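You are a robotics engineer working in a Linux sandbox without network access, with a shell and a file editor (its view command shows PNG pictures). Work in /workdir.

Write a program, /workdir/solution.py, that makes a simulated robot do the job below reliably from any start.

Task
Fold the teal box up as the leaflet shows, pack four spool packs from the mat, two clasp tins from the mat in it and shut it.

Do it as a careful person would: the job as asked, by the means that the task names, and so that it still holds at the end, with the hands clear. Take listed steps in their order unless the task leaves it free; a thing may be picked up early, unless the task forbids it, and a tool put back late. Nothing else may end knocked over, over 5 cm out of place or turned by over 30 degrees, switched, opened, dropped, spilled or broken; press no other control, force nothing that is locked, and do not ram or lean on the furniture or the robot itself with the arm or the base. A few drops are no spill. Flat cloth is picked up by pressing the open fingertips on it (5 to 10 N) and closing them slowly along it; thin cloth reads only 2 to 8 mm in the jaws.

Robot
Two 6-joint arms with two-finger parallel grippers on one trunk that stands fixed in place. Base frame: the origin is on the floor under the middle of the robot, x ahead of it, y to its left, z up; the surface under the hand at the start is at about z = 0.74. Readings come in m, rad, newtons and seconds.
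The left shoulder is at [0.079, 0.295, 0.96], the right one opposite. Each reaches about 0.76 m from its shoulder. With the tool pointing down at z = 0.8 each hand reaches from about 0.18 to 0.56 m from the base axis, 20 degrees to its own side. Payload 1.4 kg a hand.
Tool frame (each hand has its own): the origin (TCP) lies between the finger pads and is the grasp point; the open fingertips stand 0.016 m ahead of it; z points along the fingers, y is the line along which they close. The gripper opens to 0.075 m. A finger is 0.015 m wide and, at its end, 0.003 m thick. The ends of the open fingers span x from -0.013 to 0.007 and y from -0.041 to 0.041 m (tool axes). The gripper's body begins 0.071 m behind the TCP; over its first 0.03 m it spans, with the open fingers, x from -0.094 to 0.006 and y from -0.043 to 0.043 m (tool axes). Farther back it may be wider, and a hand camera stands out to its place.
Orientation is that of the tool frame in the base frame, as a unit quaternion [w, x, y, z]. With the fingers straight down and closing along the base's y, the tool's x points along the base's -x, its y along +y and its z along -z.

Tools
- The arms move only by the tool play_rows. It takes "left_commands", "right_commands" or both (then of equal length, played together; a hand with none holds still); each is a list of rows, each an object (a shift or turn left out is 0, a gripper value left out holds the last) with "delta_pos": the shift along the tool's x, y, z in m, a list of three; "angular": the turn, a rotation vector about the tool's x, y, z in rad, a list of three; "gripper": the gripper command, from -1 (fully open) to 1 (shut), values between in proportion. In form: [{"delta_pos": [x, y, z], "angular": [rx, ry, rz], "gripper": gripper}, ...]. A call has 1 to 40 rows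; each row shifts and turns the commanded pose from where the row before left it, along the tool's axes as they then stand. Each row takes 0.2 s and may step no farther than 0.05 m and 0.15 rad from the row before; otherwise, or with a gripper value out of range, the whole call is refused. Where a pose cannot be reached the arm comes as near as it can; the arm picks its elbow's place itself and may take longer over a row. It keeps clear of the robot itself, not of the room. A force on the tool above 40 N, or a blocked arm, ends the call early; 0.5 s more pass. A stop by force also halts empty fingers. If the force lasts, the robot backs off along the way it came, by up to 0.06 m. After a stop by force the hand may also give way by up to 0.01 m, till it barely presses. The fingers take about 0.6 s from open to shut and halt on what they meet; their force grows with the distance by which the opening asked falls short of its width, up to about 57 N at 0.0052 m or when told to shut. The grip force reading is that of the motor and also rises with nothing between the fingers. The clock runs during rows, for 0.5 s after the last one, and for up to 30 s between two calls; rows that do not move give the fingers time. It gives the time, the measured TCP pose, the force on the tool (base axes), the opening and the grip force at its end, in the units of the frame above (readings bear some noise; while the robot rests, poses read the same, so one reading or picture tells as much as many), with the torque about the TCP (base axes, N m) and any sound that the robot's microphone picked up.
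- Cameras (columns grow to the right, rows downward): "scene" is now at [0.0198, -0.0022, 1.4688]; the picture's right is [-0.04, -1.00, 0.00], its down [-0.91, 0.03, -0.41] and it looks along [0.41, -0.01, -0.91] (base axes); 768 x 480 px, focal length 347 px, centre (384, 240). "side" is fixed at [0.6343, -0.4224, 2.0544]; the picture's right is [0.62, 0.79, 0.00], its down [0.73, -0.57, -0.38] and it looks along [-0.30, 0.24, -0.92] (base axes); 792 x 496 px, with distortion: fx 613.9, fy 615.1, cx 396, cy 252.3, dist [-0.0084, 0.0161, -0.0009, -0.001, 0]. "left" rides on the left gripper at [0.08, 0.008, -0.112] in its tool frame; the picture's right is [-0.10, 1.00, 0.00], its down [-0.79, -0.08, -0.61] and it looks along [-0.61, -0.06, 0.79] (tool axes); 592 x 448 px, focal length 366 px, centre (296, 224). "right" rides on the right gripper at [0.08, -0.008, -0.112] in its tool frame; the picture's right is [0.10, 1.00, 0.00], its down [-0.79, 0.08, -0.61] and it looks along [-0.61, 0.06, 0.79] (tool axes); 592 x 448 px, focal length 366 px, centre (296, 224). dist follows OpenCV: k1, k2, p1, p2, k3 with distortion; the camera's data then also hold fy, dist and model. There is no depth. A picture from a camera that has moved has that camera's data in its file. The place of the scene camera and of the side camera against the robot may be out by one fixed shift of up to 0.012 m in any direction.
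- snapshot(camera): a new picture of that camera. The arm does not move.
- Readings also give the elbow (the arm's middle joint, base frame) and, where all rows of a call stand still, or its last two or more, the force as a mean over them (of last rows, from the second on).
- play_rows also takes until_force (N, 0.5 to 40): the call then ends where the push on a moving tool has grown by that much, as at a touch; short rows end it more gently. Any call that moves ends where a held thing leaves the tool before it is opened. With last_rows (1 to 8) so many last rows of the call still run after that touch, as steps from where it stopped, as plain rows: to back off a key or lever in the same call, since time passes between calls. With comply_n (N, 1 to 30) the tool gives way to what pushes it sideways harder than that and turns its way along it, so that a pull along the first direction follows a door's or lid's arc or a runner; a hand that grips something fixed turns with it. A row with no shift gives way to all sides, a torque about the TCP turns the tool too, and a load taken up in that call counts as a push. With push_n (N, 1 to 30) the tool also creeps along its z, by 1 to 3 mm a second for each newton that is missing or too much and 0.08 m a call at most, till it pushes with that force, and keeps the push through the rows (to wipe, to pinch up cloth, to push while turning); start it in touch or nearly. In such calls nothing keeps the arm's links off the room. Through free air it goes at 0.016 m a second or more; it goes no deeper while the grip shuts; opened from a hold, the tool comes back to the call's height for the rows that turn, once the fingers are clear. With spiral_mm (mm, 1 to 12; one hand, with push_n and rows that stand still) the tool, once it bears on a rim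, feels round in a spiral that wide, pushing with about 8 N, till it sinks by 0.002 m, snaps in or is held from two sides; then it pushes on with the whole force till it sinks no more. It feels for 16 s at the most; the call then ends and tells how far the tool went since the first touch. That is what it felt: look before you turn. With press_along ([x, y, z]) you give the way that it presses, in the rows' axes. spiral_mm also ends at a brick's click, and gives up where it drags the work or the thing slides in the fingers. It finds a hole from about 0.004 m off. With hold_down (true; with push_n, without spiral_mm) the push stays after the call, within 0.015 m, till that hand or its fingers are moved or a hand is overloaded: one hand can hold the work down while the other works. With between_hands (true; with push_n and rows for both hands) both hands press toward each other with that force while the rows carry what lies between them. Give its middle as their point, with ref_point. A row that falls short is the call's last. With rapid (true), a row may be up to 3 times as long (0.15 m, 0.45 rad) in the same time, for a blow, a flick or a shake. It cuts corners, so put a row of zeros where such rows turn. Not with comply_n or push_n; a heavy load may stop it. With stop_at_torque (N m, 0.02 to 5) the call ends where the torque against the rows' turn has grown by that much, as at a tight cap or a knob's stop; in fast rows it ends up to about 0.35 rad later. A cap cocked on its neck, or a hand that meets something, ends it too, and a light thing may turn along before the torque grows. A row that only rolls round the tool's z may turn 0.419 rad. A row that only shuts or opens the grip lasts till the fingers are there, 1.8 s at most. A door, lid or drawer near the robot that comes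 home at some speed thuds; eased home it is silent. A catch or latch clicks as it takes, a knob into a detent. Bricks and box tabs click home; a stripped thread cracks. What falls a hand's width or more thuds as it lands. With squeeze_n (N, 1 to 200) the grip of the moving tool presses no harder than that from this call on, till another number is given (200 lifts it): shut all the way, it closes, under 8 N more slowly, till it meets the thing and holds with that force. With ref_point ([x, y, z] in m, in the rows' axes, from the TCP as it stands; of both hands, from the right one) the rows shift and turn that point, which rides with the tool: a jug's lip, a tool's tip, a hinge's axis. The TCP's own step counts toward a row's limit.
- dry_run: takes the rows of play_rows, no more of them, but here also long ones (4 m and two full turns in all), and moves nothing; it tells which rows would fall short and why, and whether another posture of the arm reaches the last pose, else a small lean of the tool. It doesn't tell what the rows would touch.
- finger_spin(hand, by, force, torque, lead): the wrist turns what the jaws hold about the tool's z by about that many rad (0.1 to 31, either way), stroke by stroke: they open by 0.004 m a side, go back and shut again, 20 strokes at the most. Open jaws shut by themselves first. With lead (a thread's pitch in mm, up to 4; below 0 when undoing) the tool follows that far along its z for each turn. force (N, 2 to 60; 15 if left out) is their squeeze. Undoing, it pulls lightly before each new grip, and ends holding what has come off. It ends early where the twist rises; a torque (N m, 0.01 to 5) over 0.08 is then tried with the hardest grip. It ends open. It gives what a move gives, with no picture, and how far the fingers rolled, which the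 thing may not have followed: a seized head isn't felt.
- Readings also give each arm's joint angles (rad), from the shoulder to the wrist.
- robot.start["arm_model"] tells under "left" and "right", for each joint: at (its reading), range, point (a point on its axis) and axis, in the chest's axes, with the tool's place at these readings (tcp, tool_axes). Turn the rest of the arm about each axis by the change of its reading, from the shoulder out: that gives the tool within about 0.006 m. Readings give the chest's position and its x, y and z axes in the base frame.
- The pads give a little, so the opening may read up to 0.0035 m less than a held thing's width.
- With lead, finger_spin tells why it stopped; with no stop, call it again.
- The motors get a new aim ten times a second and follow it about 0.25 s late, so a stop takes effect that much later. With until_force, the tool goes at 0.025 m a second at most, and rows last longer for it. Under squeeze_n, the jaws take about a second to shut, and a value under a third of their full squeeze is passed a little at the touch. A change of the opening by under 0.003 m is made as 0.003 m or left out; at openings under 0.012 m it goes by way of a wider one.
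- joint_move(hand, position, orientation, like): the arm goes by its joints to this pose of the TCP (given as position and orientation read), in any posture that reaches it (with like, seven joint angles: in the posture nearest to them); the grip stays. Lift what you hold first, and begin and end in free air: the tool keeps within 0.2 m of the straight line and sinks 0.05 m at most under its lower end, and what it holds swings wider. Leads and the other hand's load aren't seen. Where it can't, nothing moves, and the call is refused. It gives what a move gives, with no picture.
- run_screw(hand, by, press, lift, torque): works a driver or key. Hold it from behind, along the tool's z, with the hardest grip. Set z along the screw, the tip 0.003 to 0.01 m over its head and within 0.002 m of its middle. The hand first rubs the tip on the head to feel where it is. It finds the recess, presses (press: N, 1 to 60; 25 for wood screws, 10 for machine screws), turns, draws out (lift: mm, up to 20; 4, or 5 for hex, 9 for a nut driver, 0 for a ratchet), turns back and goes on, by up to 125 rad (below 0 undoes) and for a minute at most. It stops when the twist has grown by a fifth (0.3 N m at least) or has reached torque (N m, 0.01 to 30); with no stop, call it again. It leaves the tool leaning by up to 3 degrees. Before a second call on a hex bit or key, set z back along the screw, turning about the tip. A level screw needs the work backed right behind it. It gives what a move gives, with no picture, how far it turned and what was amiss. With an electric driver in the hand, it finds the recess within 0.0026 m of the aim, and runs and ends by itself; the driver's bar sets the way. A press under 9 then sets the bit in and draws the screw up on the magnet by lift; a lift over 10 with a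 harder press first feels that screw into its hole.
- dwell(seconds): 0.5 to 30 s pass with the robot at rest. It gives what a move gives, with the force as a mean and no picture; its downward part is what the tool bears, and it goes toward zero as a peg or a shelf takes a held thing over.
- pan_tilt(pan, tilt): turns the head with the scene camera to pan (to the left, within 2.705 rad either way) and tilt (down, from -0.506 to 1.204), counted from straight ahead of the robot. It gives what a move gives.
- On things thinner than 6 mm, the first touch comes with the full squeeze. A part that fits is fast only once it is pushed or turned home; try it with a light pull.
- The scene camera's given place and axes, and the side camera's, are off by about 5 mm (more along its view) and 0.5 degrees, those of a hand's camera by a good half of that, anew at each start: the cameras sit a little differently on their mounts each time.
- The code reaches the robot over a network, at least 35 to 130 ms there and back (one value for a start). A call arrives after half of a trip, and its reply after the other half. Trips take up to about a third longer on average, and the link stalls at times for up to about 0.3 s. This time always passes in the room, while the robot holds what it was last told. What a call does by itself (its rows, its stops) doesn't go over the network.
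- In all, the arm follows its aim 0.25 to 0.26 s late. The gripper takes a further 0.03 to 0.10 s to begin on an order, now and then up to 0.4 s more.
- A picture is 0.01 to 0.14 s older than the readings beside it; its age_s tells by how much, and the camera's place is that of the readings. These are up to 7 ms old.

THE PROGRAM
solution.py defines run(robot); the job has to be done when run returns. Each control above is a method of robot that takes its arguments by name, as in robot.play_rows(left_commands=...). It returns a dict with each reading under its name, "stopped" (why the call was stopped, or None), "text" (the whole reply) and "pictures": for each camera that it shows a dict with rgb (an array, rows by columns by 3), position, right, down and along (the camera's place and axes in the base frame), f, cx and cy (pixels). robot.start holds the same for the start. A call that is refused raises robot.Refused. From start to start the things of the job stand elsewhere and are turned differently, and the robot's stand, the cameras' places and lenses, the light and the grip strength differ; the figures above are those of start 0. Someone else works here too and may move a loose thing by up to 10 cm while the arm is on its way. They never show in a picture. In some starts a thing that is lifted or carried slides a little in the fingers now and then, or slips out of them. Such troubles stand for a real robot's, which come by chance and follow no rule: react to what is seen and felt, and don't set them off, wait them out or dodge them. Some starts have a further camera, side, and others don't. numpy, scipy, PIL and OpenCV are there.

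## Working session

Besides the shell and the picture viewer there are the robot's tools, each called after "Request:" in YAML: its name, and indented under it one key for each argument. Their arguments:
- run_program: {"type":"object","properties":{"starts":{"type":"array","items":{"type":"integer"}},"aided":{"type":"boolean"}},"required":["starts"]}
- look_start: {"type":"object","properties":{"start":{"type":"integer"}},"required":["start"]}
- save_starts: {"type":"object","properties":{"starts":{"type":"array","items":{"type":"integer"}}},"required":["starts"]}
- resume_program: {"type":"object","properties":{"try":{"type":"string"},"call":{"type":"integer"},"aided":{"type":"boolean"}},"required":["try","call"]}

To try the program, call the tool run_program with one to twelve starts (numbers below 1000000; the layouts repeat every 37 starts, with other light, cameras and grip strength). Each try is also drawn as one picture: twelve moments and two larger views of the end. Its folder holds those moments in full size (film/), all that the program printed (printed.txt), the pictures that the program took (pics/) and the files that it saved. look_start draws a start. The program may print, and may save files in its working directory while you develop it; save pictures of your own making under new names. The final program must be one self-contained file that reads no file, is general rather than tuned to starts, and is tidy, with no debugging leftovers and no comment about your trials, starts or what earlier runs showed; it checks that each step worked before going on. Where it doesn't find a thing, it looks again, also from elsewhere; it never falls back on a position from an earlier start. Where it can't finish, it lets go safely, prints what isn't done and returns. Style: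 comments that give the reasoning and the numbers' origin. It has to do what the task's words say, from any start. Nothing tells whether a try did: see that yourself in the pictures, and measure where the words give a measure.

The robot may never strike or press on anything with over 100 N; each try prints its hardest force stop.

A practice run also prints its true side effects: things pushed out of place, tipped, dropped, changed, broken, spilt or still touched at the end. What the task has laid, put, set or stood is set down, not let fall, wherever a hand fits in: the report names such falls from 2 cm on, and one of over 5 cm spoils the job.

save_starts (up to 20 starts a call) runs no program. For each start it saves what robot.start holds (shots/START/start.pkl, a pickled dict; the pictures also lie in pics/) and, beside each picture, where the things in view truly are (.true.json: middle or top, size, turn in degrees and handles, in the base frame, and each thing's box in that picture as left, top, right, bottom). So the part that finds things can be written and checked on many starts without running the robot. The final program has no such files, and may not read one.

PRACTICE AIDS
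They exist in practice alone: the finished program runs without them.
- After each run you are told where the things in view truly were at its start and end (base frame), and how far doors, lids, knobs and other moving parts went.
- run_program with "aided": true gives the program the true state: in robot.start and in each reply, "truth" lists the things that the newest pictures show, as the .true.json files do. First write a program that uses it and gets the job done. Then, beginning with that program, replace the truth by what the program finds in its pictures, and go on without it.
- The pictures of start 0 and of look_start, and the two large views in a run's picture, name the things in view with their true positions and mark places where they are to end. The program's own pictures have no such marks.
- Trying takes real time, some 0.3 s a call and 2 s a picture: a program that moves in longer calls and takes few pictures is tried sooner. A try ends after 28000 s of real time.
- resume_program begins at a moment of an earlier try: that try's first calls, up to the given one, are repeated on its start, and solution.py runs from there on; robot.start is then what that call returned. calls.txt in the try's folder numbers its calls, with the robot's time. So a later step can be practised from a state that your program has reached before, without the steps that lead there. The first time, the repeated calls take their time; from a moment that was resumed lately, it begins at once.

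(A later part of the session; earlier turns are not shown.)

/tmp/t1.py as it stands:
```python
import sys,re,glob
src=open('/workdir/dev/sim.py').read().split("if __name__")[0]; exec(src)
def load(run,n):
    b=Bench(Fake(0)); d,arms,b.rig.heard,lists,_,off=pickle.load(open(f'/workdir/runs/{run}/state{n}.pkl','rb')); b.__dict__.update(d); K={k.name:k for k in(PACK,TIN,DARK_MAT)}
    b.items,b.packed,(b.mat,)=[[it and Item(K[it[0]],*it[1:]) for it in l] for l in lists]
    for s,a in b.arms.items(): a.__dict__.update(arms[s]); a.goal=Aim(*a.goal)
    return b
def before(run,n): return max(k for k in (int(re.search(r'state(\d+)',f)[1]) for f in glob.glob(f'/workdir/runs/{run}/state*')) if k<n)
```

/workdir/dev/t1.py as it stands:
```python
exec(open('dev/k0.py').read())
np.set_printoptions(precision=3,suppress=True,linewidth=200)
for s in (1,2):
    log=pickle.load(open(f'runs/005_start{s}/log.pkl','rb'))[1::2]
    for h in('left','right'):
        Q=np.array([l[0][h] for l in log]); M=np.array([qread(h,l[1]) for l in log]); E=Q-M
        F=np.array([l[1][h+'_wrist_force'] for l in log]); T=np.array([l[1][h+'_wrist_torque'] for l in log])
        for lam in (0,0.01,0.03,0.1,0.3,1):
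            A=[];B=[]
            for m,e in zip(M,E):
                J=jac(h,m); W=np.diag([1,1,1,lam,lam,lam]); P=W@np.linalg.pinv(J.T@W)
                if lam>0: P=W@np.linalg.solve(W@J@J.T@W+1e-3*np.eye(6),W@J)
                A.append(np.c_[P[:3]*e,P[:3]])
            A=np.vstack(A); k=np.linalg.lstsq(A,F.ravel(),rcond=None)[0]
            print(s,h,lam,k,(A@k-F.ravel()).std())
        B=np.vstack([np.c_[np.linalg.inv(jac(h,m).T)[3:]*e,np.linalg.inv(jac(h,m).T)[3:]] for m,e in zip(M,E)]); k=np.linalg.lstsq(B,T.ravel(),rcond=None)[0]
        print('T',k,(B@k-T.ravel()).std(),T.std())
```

```bash
cd /workdir && wc -l src/* && cat mk.sh && cat /tmp/t4.py && cat /tmp/ed.py
```

```text
   108 src/p0_head.py
   335 src/p1_arm.py
    96 src/p2_box.py
   235 src/p3_view.py
    93 src/p4_items.py
   319 src/p5_bench.py
   291 src/p6_plan.py
   581 src/p7_fold.py
   184 src/p8_pack.py
   169 src/p9_main.py
  2411 total
#!/bin/bash
# mk.sh ["python line"]: development build; mk.sh final: the program itself
cd /workdir
if [ "$1" = final ]; then cat src/p[0-9]*.py > solution.py; else { cat src/p[0-9]*.py dev/w.py; echo "$1"; } > solution.py; fi
(cd /tmp && python3 -c "exec(compile(open('/workdir/solution.py').read(),'s','exec'))") && wc -l solution.py
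exec(open('/tmp/t1.py').read())
for run,st in(('106_start0','flap'),('106_start0','near wing'),('106_start0','far wing'),('106_start0','near wall')):
  for ang in(0,25):
    b=load(run,before(run,{'flap':750,'near wing':640,'far wing':790,'near wall':150}[st])); s={**b.box,st:ang}
    t=time.time(); step=outer_panel(st,s,0); print(st,ang,{k:round(s[k]) for k in('flap','near wing','far wing','far wall')},'%.1fs'%(time.time()-t),' '.join('%+d,%d,%.0f:%.2f'%(w.flip,w.lean,w.spot[1]*1e3,w.cost) for w in step.ways[0][:8]))
def edit(p,*pairs):
    import glob
    p=glob.glob(f'/workdir/src/{p}*')[0] if '/' not in p else p
    s=open(p).read()
    for a,b in zip(pairs[::2],pairs[1::2]):
        assert s.count(a)==1,(p,s.count(a),a)
        s=s.replace(a,b)
    open(p,'w').write(s)
def between(p,a,b,new):
    import glob
    p=glob.glob(f'/workdir/src/{p}*')[0]
    s=open(p).read(); assert s.count(a)==1,(a,s.count(a)); i=s.index(a); j=s.index(b,i) if b else len(s)
    open(p,'w').write(s[:i]+new+s[j:])
```

```bash
cd /workdir && cat src/p0* src/p1* src/p2*
```

```text
"""Fold the teal mailer box, pack it from the mat and shut it.

The arms are soft, their readings are some degrees off and the card springs
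back, so the program works like this:

1. The flat blank, whose outline is known, serves as the target on which the
   head camera and both arms are calibrated.
2. Every fold is bent past its angle, by as much as the crease springs back.
3. After every stroke a hinged model of the box is fitted to a new picture; the
   next stroke is chosen by what that shows.
4. Before each step the box is slid to where the arms can do it best.

Lengths are in m, forces in N, joint angles in rad, all other angles in degrees.
"""
from collections import Counter, namedtuple
from itertools import product

import cv2
import numpy as np
from scipy.optimize import least_squares
from scipy.spatial import cKDTree
from scipy.spatial.distance import cdist
from scipy.spatial.transform import Rotation

X, Y, UP = np.eye(3)
TABLE = 0.74  # height of the table top
SIDES = ('left', 'right')
NO_PUSH = np.zeros(6)


class Setback(Exception):
    """A stroke did not go as planned; look again and try anew."""


class GiveUp(Exception):
    """The job cannot be finished."""


# ------------------------------------------------------------------- geometry

def spin(vector):
    """Matrix of a rotation vector (rad)."""
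    return cv2.Rodrigues(np.asarray(vector, float))[0]


def turn(axis, angle):
    """Matrix of a turn about a unit axis."""
    return spin(axis * np.radians(angle))


def rotvec(R):
    return Rotation.from_matrix(R).as_rotvec()


def cross(a, b):
    """Cross product of two plain vectors (much quicker than numpy's)."""
    return np.array([a[1] * b[2] - a[2] * b[1], a[2] * b[0] - a[0] * b[2], a[0] * b[1] - a[1] * b[0]])


def ray(angle):
    """Unit vector in a plane."""
    return np.array([np.cos(np.radians(angle)), np.sin(np.radians(angle))])


def bearing(vector):
    return np.degrees(np.arctan2(vector[1], vector[0]))


def upright(x, lean=0):
    """Fingers down, the tool's x along the level vector x; lean tips the hand toward its camera."""
    return np.array([x, cross(-UP, x), -UP]).T @ turn(Y, -lean)


def wrench(force, torque=(0, 0, 0)):
    return np.r_[force, torque]


# Where the middle between the fingertips' ends is to be, how the tool stands, the
# opening asked for (None: as before) and the wrench that the tips are to give.
Aim = namedtuple('Aim', 'p R gap push', defaults=(None, NO_PUSH))


def shifted(aim, shift):
    return aim._replace(p=aim.p + shift)


def raised(aim, height):
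    return shifted(aim, UP * height)


class Frame:
    """A place on the table: origin on its top, turned about the vertical."""

    def __init__(self, x, y, yaw):
        self.origin, self.R = np.array([x, y, TABLE]), turn(UP, yaw)

    def place(self, points):
        return self.origin + np.asarray(points) @ self.R.T

    def local(self, points):
        return (points - self.origin) @ self.R

    def outward(self, aim):
        return Aim(self.place(aim.p), self.R @ aim.R, aim.gap, (aim.push.reshape(2, 3) @ self.R.T).ravel())

    def inward(self, aim):
        return Aim(self.local(aim.p), self.R.T @ aim.R, aim.gap)


# ----------------------------------------------------------------------- arms

# Link lengths and ranges are those of robot.start["arm_model"]. Its third joint is
# locked; the other six are counted so that both arms have the same formulas.
SHOULDER = {'left': np.array([0.06, 0.3, 0.96]), 'right': np.array([0.06, -0.3, 0.96])}
UPPER_ARM, FOREARM, WRIST = 0.264, np.array([0.245, 0, 0.06]), 0.074
TCP_FROM_WRIST = np.array([0.044, 0, 0.1663])  # in tool axes
Q_LOW = np.array([-2.58, -1.535, -1.535, -1.535, -1.535, -2.059])
Q_HIGH = np.array([2.58, 2.059, 1.483, 1.535, 1.535, 2.059])
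ELBOW_LIMIT = -0.92  # straighter than this, small offsets throw the hand about
TIP = 0.016  # the fingers' ends stand this far ahead of the TCP
WIDE = 0.075  # the jaws' full opening
BODY_FRONT = 0.164
# Out of the head camera's view of the table, high above everything on it.
PARKED = {'left': np.array([0.7, 0.1, 0, 1.4, 0, 0]), 'right': np.array([-0.9, 0.1, 0, 1.4, 0, 0])}

# How the joints answer, identified from commanded against read angles and from hand
# pictures: each is a spring (N m/rad) that stops short by a friction band (rad), which
# grows with its load. Unseen by the motors, the links sag and flex (rad/N m) and have play.
STIFFNESS = np.array([80, 80, 80, 10, 10, 10.])
BAND, BAND_PER_LOAD, DROOP = np.array([0.007, 0.007, 0.006, 0.018, 0.0165, 0.014]), 0.0022, 0.0005
SAG = np.array([0, 0.0015, 0.0005, 0.009, 0.009, 0])
FLEX = np.array([0, 0, 0.001, 0.008, 0.010, 0.010])
PLAY = np.array([0.003, 0.0005, 0, 0.001, 0.001, 0])
LINK_WEIGHTS = np.array([1.2, 0.9, 0.45, 0.4, 0.7]) * 9.8

# The hand cameras' nominal mounts in the tool frame, as the task gives them.
LENS_AXES = {'left': spin([-0.4966, -0.5472, 1.6017]), 'right': spin([-0.5334, -0.4836, 1.4156])}
LENS_PLACE = {'left': np.array([0.08, 0.0078, -0.1115]), 'right': np.array([0.08, -0.0078, -0.1115])}


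def forward(side, q):
    """TCP, tool axes, and each joint's place and axis, for one posture or an array of them."""
    def swung(a, b, angle):
        c, s = np.cos(angle)[..., None], np.sin(angle)[..., None]
        return a * c + b * s, b * c - a * s

    out, across = swung(X, Y, q[..., 0])
    (z2, _), (z3, x3), (z4, x4) = (swung(UP, out, q[..., 1:k].sum(axis=-1)) for k in (2, 3, 4))
    x5, y5 = swung(x4, across, q[..., 4])
    y6, z6 = swung(y5, z4, q[..., 5])
    R, none = np.stack([-z6, y6, x5], axis=-1), np.zeros_like(out)
    joints = np.stack([none + SHOULDER[side], out * 0.02, z2 * UPPER_ARM, x3 * FOREARM[0] + z3 * FOREARM[2],
                       x4 * WRIST, none], axis=-2).cumsum(axis=-2)
    axes = np.stack([none + UP, across, across, across, z4, x5], axis=-2)
    return joints[..., 5, :] + R @ TCP_FROM_WRIST, R, joints, axes


def jacobian(side, q, ahead=0):
    """Of a point that far ahead of the TCP."""
    p, R, joints, axes = forward(side, q)
    levers = (p + R[..., 2] * ahead)[..., None, :] - joints
    return np.concatenate([cross(axes.T, levers.T), axes.T]).T.swapaxes(-1, -2)


def strain(side, q, push):
    """How far beyond a posture the command has to lie for the joints' springs to give a push at the
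    fingertips, and what share that is of the lag allowed: at 0.11 m or 0.35 rad an arm counts as blocked."""
    windup = (push[..., None, :] @ jacobian(side, q, TIP))[..., 0, :] * (1 / STIFFNESS + FLEX)
    lag = (jacobian(side, q) @ windup[..., None]).reshape(*q.shape[:-1], 2, 3)
    share = (np.linalg.norm(lag, axis=-1) / (0.088, 0.29)).max(axis=-1)
    return windup / np.maximum(share, 1)[..., None], share


def inverse(side, p, R):
    """Joint angles (elbow up) for any array of TCP poses; NaN where out of reach."""
    w = p - R @ TCP_FROM_WRIST - SHOULDER[side]
    q1 = np.arctan2(w[..., 1], w[..., 0])
    c, s = np.cos(q1), np.sin(q1)
    (yx, yy, yz), (zx, zy, zz) = ((c * R[..., 0, k] + s * R[..., 1, k], c * R[..., 1, k] - s * R[..., 0, k],
                                   R[..., 2, k]) for k in (1, 2))
    q5 = np.arcsin(np.clip(zy, -1, 1))
    pitch = (np.arctan2(-zz, zx) + np.pi / 2) % (2 * np.pi) - np.pi / 2
    c, s = np.cos(pitch), np.sin(pitch)
    q6 = np.arctan2(s * yx + c * yz, np.cos(q5) * yy - np.sin(q5) * (c * yx - s * yz))
    out, up = np.hypot(w[..., 0], w[..., 1]) - 0.02 - WRIST * c, w[..., 2] + WRIST * s
    span = np.hypot(out, up)
    cosine = (UPPER_ARM ** 2 + span ** 2 - FOREARM @ FOREARM) / (2 * UPPER_ARM * span)
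    q2 = np.arctan2(out, up) - np.arccos(np.where(abs(cosine) <= 1, cosine, np.nan))
    fore = np.arctan2(UPPER_ARM * np.cos(q2) - up, out - UPPER_ARM * np.sin(q2)) + np.arctan2(FOREARM[2], FOREARM[0])
    return np.stack([q1, q2, fore - q2, pitch - fore, q5, q6], axis=-1)


def joint_slack(q):
    """How far the nearest joint is from its limit; -1 where out of reach."""
    slack = np.minimum(np.minimum(q - Q_LOW, Q_HIGH - q).min(axis=-1), q[..., 2] - ELBOW_LIMIT)
    return np.nan_to_num(slack, nan=-1)


def gravity(side, q):
    """Torque of the arm's own weight on each joint."""
    _, R, joints, axes = forward(side, q)
    middles = np.vstack([(joints[1:4] + joints[2:5]) / 2, joints[4], joints[4] + R[:, 2] * 0.07])
    torques = np.zeros(6)
    for j in range(1, 6):
        moment = LINK_WEIGHTS[j - 1:] @ (middles[j - 1:] - joints[j])
        torques[j] = axes[j, 1] * moment[0] - axes[j, 0] * moment[1]
    return torques


def hand_balls(gap):
    """Balls (x, y, z from the fingertips, radius) that fill the hand, by the task's measures."""
    balls = [(x, s * (gap / 2 + 0.002 + 0.01 * k), -0.004 - 0.083 * k, 0.004 + 0.008 * k)
             for s in (-1, 1) for k in np.linspace(0, 1, 5) for x in (0.003, -0.003 - 0.04 * k, -0.009 - 0.075 * k)]
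    balls += [(x, y, z, 0.018) for x in (-0.078, -0.044, -0.01) for y in (-0.035, 0, 0.035) for z in (-0.104, -0.135)]
    return np.array(balls + [(0.08, 0, -0.13, 0.024), (0.04, 0, -0.135, 0.014), (-0.044, 0, -0.18, 0.045)])


def hull(gap):
    """Only the outermost balls, for quick checks: both fingers' edges, the body's corners, camera and wrist."""
    return np.array([(x, s * (gap / 2 + y), z, r) for s in (-1, 1) for x, y, z, r in (
        (0, 0.002, -0.004, 0.004), (-0.045, 0.007, -0.046, 0.008), (-0.084, 0.012, -0.087, 0.012))]
        + [(x, y, -0.1, 0.018) for x in (-0.078, -0.01) for y in (-0.04, 0.04)]
        + [(0.08, 0, -0.13, 0.024), (-0.044, 0, -0.18, 0.045)])


def from_body(points):
    """Distance from the robot's own body, as dry_run shows it: a platform ahead of it, and both shoulders."""
    x, y, z = np.moveaxis(points, -1, 0)
    return np.minimum(np.maximum(x - BODY_FRONT, abs(z - 0.828) - 0.029),
                      np.sqrt((x - 0.06) ** 2 + (abs(y) - 0.3) ** 2 + (z - 0.955) ** 2) - 0.07)


def body_room(side, q, balls):
    """The robot refuses postures in which the hand, as commanded, comes near its body (known to 0.006)."""
    p, R = forward(side, q)[:2]
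    centres = (p + R[..., 2] * TIP)[..., None, :] + balls[..., :3] @ R.swapaxes(-1, -2)
    return (from_body(centres) - balls[..., 3]).min(axis=-1) - 0.006


def rod(a, b, radius):
    return np.c_[np.linspace(a, b, 7), np.full(7, radius)]


# Seen from the TCP, and sized to where dry_run keeps the arms apart.
FINGER = np.vstack([rod((0, 0, 0.008), (-0.03, 0, -0.07), 0.008), rod((0, 0, 0.008), (-0.072, 0, -0.08), 0.006),
                    rod((-0.072, 0, -0.09), (-0.016, 0, -0.09), 0.018)])
PALM = np.vstack([rod((-0.044, -0.04, -0.136), (-0.044, 0.04, -0.136), 0.015),
                  rod((-0.044, 0, -0.11), -TCP_FROM_WRIST, 0.025), rod((0.08, 0, -0.115), (0, 0, -0.13), 0.012)])


def arm_balls(side, q, gap):
    """Centres and radii of balls round hand and forearm."""
    p, R, joints, axes = forward(side, q)
    hand = np.vstack([PALM, FINGER + (0, gap / 2, 0, 0), FINGER - (0, gap / 2, 0, 0)])
    arm = np.vstack([rod(joints[3], joints[4], 0.041), rod(joints[2], joints[3], 0.047), np.r_[joints[3], 0.053],
                     rod(joints[4] - axes[4] * 0.009, joints[4] + axes[4] * 0.065, 0.034)])
    return np.vstack([p + hand[:, :3] @ R.T, arm[:, :3]]), np.r_[hand[:, 3], arm[:, 3]]


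def apart(one, other):
    """Room between two sets of balls."""
    return (cdist(one[0], other[0]) - one[1][:, None] - other[1]).min()


class Arm:
    """One arm: where its fingertips truly are, and the rows that bring them to an aim."""

    def __init__(self, side, reply):
        self.side = side
        # Found by calibration: joint offsets, a shift of the hand, turn and shift of its camera.
        self.errors = np.zeros(15)
        self.read(reply)
        self.gap = self.opening
        self.settle()

    def read(self, reply):
        side = self.side
        a, s = reply[side + '_joint angles'], 1 if side == 'right' else -1
        q = np.array([s * a[0], a[1], a[3] - np.pi / 2, a[4], s * (np.pi / 2 - a[5]), s * a[6]])
        self.reading = (np.array(reply[side + '_position']),
                        Rotation.from_quat(np.roll(reply[side + '_orientation'], -1)).as_matrix())
        self.q, self.opening, self.force = q, reply[side + '_finger_gap'], reply[side + '_wrist_force']

    def settle(self):
        """At the start and after a stop, the commanded pose is the measured one."""
        self.commanded = self.reading
        self.q_wanted, self.q_sent = self.q.copy(), self.q.copy()
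        self.heading, self.push = np.zeros(6), NO_PUSH
        self.goal = self.pose()

    def true_angles(self, q, errors=None):
        errors = self.errors if errors is None else errors
        q = q + errors[:6] + SAG * gravity(self.side, q)
        J = jacobian(self.side, q)
        return q + J.T @ np.linalg.solve(J @ J.T + np.eye(6) * 1e-4, wrench(errors[6:9]))

    def tips_at(self, q, errors=None):
        p, R = forward(self.side, self.true_angles(q, errors))[:2]
        return Aim(p + R[:, 2] * TIP, R)

    def links(self):
        """The read angles less what play and flex take: the links trail the motors."""
        lag = self.q_sent - self.q
        return self.q - PLAY * np.tanh(lag / 0.005) - FLEX * STIFFNESS * lag

    def pose(self):
        return self.tips_at(self.links())._replace(gap=self.opening)

    def lens_at(self, q, errors=None):
        """Place and axes of the hand camera."""
        errors = self.errors if errors is None else errors
        p, R = self.tips_at(q, errors)[:2]
        return (p + R @ (LENS_PLACE[self.side] + errors[12:] - UP * TIP),
                R @ LENS_AXES[self.side] @ spin(errors[9:12]))

    def rough(self, p, R):
        """Joint angles for arrays of fingertip poses, good enough for planning."""
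        return inverse(self.side, p - self.errors[6:9] - R[..., 2] * TIP, R) - self.errors[:6] - SAG * 0.5

    def solve(self, aim):
        q = self.rough(aim.p, aim.R)
        if joint_slack(q) < -0.1:
            raise Setback(f'the {self.side} hand cannot reach {aim.p.round(3)}')
        for _ in range(2):
            p, R = self.tips_at(q)[:2]
            miss = wrench(aim.p - p, rotvec(aim.R @ R.T))
            q = q + np.linalg.solve(jacobian(self.side, q + self.errors[:6], TIP), miss)
        return np.clip(q, Q_LOW, Q_HIGH)

    def row(self, q, gap, push):
        """The next row: the wanted angles, plus the friction band, plus the springs' wind-up."""
        side = self.side
        windup = strain(side, self.true_angles(q), push)[0] if push.any() else np.zeros(6)
        self.heading = np.clip(self.heading + (q - self.q_wanted) / 0.003, -1, 1)
        self.q_wanted, self.gap, self.push = q, gap, push
        weight = gravity(side, q)
        band = (BAND + BAND_PER_LOAD * abs(weight - windup * STIFFNESS)) * self.heading
        if push.any():  # the friction is read as force too, and the sum has to stay well short of the 40 N stop
            friction = np.linalg.solve(jacobian(side, q).T, band * STIFFNESS)[:3]
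            band *= next((k for k in (1, 0.8, 0.6, 0.4, 0.2) if np.linalg.norm(push[:3] + friction * k) < 31), 0)
        beyond = band * (1 + FLEX * STIFFNESS) + PLAY * self.heading - DROOP * weight + windup
        self.q_sent = np.clip(q + beyond, Q_LOW, Q_HIGH)
        (p0, R0), (p, R) = self.commanded, forward(side, self.q_sent)[:2]
        shift, twist = R0.T @ (p - p0), rotvec(R0.T @ R)
        excess = max(1, np.linalg.norm(shift) / 0.0495, np.linalg.norm(twist) / 0.148)  # a row's limits
        shift, twist = (shift / excess).round(4), (twist / excess).round(4)
        self.commanded = (p0 + R0 @ shift, R0 @ spin(twist))
        return {'delta_pos': shift.tolist(), 'angular': twist.tolist(),
                'gripper': float(np.clip(1 - 2 * gap / WIDE, -1, 1))}

    def steps(self, aims, speed, turning, closing):
        """Straight lines through the aims, as one (angles, opening, push) a row."""
        last, steps = self.goal._replace(gap=self.gap, push=self.push), []
        for aim in aims:
            aim = aim._replace(gap=last.gap if aim.gap is None else aim.gap)
            twist = rotvec(last.R.T @ aim.R)
            # A push is built up gently, by 3 N and an eighth of the lag allowed a row at most.
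            more = aim.push - last.push
            rows = max(np.linalg.norm(aim.p - last.p) / speed, np.linalg.norm(twist) / turning, 1,
                       abs(aim.gap - last.gap) / closing, np.linalg.norm(more[:3]) / 3,
                       strain(self.side, self.q_wanted, more)[1] * 8)
            for k in np.linspace(0, 1, int(np.ceil(rows - 1e-6)) + 1)[1:]:
                q = self.solve(Aim(last.p + (aim.p - last.p) * k, last.R @ spin(twist * k)))
                steps.append((q, last.gap + (aim.gap - last.gap) * k, last.push + (aim.push - last.push) * k))
            last = aim
        return steps + steps[-1:], last


class Rig:
    """Both arms and the calls that move them."""

    def __init__(self, robot):
        self.robot, self.heard = robot, ''
        self.arms = {side: Arm(side, robot.start) for side in SIDES}

    def take(self, reply):
        for arm in self.arms.values():
            arm.read(reply)
        self.heard += str(reply.get('heard') or '')

    def play(self, steps, carrying=False, **options):
        """Play each arm's steps together; the shorter list holds its last one."""
        done, count, lost = 0, max(map(len, steps.values())), 0
        while done < count:
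            rows = {side + '_commands': [self.arms[side].row(*own[min(k, len(own) - 1)])
                                         for k in range(done, min(count, done + 40))] for side, own in steps.items()}
            reply = self.robot.play_rows(**rows, **options)
            self.take(reply)
            stopped = str(reply['stopped'] or '')
            pushing = any(arm.push.any() for arm in self.arms.values())
            if lost < 3 and ('held thing' in stopped and not carrying or 'blocked' in stopped and pushing):
                # Card that gives way in the jaws is reported like a lost thing, a soft arm that pushes like a
                # blocked one. The stop takes the push off both hands: wind them up again and go on from that row.
                for side, arm in self.arms.items():
                    arm.commanded = arm.reading
                    steps.setdefault(side, [(arm.q_wanted, arm.gap, arm.push)])
                done = min(count - 1, done + next((int(w) for w in stopped.split() if w.isdigit()), 1))
                count, lost = max(count, done + 3), lost + 1
                continue
            if stopped:
                for arm in self.arms.values():
                    arm.settle()
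                raise Setback(stopped)
            short = [key for key in reply if 'out of reach' in key]
            if short:
                for side, arm in self.arms.items():
                    arm.settle()
                    self.sync(side)
                raise Setback(f'{short[0]}: {reply[short[0]]}')
            done += 40

    def go(self, aims, speed=0.015, turning=0.09, closing=0.006, **options):
        """Take each named hand straight through its aims; the rates are per row (0.2 s)."""
        plans = {side: self.arms[side].steps(own, speed, turning, closing) for side, own in aims.items()}
        for side, (_, last) in plans.items():
            self.arms[side].goal = last
        self.play({side: steps for side, (steps, _) in plans.items()}, **options)

    def swing(self, routes, gap=None):
        """Take each named arm by its joints through a list of postures."""
        steps = {}
        for side, route in routes.items():
            arm = self.arms[side]
            last, steps[side] = arm.q_wanted, []
            for q in route:
                move = np.linalg.norm((jacobian(side, (q + last) / 2) @ (q - last)).reshape(2, 3), axis=1)
                count = int(max(move[0] / 0.025, move[1] / 0.09, abs(q - last).max() / 0.12)) + 2
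                steps[side] += [(between, arm.gap if gap is None else gap, NO_PUSH)
                                for between in np.linspace(last, q, count + 1)[1:]]
                last = q
            steps[side].append(steps[side][-1])
            arm.goal = arm.tips_at(last)
        self.play(steps)

    def sync(self, side):
        """Rows are relative, so small errors add up; a joint move sets the command outright."""
        p, R = self.arms[side].commanded
        quaternion = np.roll(Rotation.from_matrix(R).as_quat(), 1)
        try:
            self.take(self.robot.joint_move(hand=side, position=p.tolist(), orientation=quaternion.tolist()))
        except self.robot.Refused:
            pass  # the command stays as the rows left it


# ------------------------------------------------------------------------ box

# The box's own frame: origin under the middle of its base, x toward the far side wall,
# y toward the front wall. The blank's measures were taken from close hand pictures.
BOARD = 0.003
SIDE_HINGE, FRONT_HINGE, EAR_HINGE, WING_HINGE = 0.0965, 0.0865, 0.083, 0.092
TOP_HINGE, INNER_HINGE, INNER_END = 0.1396, 0.1463, 0.1973
LID_HINGE, FLAP_HINGE = -0.14, -0.303
WALL, WING, FLAP, LID = 0.053, 0.0447, 0.0443, LID_HINGE - FLAP_HINGE
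ENDS = {'near': -1, 'far': 1}

# outline: flat corners (x, y); cut: for each edge from that corner on, whether it is a cut edge
Panel = namedtuple('Panel', 'parent hinge outward outline cut')


def make_panels():
    def panel(parent, hinge, outward, corners, mirror=(1, 1)):
        corners = np.array(corners, float)
        return Panel(parent, np.r_[np.multiply(hinge, mirror), BOARD / 2], np.r_[np.multiply(outward, mirror), 0],
                     corners[:, :2] * mirror, corners[:, 2] > 0)

    def strip(parent, y0, y1, half0, half1, cut_end=0, cut_sides=1):
        return panel(parent, (0, y0), (0, np.sign(y1 - y0)),
                     [(half0, y0, cut_sides), (half1, y1, cut_end), (-half1, y1, cut_sides), (-half0, y0, 0)])

    panels = {'base': strip(None, -FRONT_HINGE, FRONT_HINGE, SIDE_HINGE, SIDE_HINGE, cut_sides=0),
              'front wall': strip('base', FRONT_HINGE, TOP_HINGE, 0.098, 0.098),
              'wall top': strip('front wall', TOP_HINGE, INNER_HINGE, 0.0935, 0.0935),
              'inner wall': strip('wall top', INNER_HINGE, INNER_END, 0.0935, 0.0906, cut_end=1),
              'back wall': strip('base', -FRONT_HINGE, LID_HINGE, SIDE_HINGE, SIDE_HINGE),
              'lid': strip('back wall', LID_HINGE, FLAP_HINGE, 0.093, 0.093, cut_sides=0),
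              'flap': strip('lid', FLAP_HINGE, FLAP_HINGE - FLAP, 0.0876, 0.0757, cut_end=1)}
    for end, s in ENDS.items():
        panels[end + ' wall'] = panel('base', (SIDE_HINGE, 0), (1, 0), [
            (SIDE_HINGE, -0.0835, 0), (0.1495, -0.0835, 1), (0.1495, 0.0835, 0), (SIDE_HINGE, 0.0835, 0)], (s, 1))
        for which, t in (('front', 1), ('back', -1)):
            panels[f'{end} {which} ear'] = panel(end + ' wall', (0.12, EAR_HINGE), (0, 1), [
                (0.0995, EAR_HINGE, 1), (0.0995, 0.1424, 1), (0.1375, 0.1424, 1), (0.1475, 0.124, 1),
                (0.1475, EAR_HINGE, 0)], (s, t))
        panels[end + ' wing'] = panel('lid', (WING_HINGE, -0.236), (1, 0), [
            (WING_HINGE, -0.146, 1), (0.101, -0.1474, 1), (0.110, -0.153, 1), (0.1194, -0.164, 1),
            (0.1367, -0.1946, 1), (0.1367, -0.2778, 1), (WING_HINGE, -0.2954, 0)], (s, 1))
        panels[end + ' tab'] = panel('inner wall', (0.053, INNER_END), (0, 1), [
            (0.0355, INNER_END, 1), (0.038, 0.2002, 1), (0.069, 0.2002, 1), (0.071, INNER_END, 0)], (s, 1))
    return panels


PANELS = make_panels()
HINGED = [name for name in PANELS if name != 'base' and 'tab' not in name]
# A state of the box is a dict: 'x', 'y', 'yaw', and the angle of each hinged panel.
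# By itself the front wall springs back to under 60 degrees; it only stands with its inner wall tucked in.
STANDING, TUCKED = 78, {'wall top': 83, 'inner wall': 97}


def frame_of(state):
    return Frame(state['x'], state['y'], state['yaw'])


def folded(state):
    """For each panel, (R, t) that take its flat points to where they are in the box's frame."""
    moves = {None: (np.eye(3), np.zeros(3))}
    for name, panel in PANELS.items():
        R0, t0 = moves[panel.parent]
        R = turn(cross(panel.outward, UP), state.get(name, 0))
        moves[name] = (R0 @ R, t0 + R0 @ (panel.hinge - R @ panel.hinge))
    return moves


def surface_grid(outline, step=0.014):
    """Points along a flat outline and within it."""
    rim = [np.linspace(a, b, int(np.linalg.norm(b - a) / step) + 1, endpoint=False)
           for a, b in zip(outline, np.roll(outline, -1, axis=0))]
    grid = product(*(np.arange(lo + step, hi, step) for lo, hi in zip(outline.min(axis=0), outline.max(axis=0))))
    contour = outline.astype(np.float32)
    points = np.vstack(rim + [p for p in grid if cv2.pointPolygonTest(contour, p, False) > 0])
    return np.c_[points, np.full(len(points), BOARD / 2)]


FLAT_POINTS = {name: surface_grid(panel.outline) for name, panel in PANELS.items()}


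def box_points(state, names=PANELS):
    """Points all over the card, in the box's frame."""
    moves = folded(state)
    return np.vstack([FLAT_POINTS[name] @ moves[name][0].T + moves[name][1] for name in names])


def box_faces(state):
    """For each panel in the base frame: its corners at mid-board, its normal and its cut edges."""
    frame, moves, faces = frame_of(state), folded(state), []
    for name, panel in PANELS.items():
        R, t = moves[name]
        faces.append((frame.place(panel.outline @ R[:, :2].T + R[:, 2] * BOARD / 2 + t), frame.R @ R[:, 2], panel.cut))
    return faces
```

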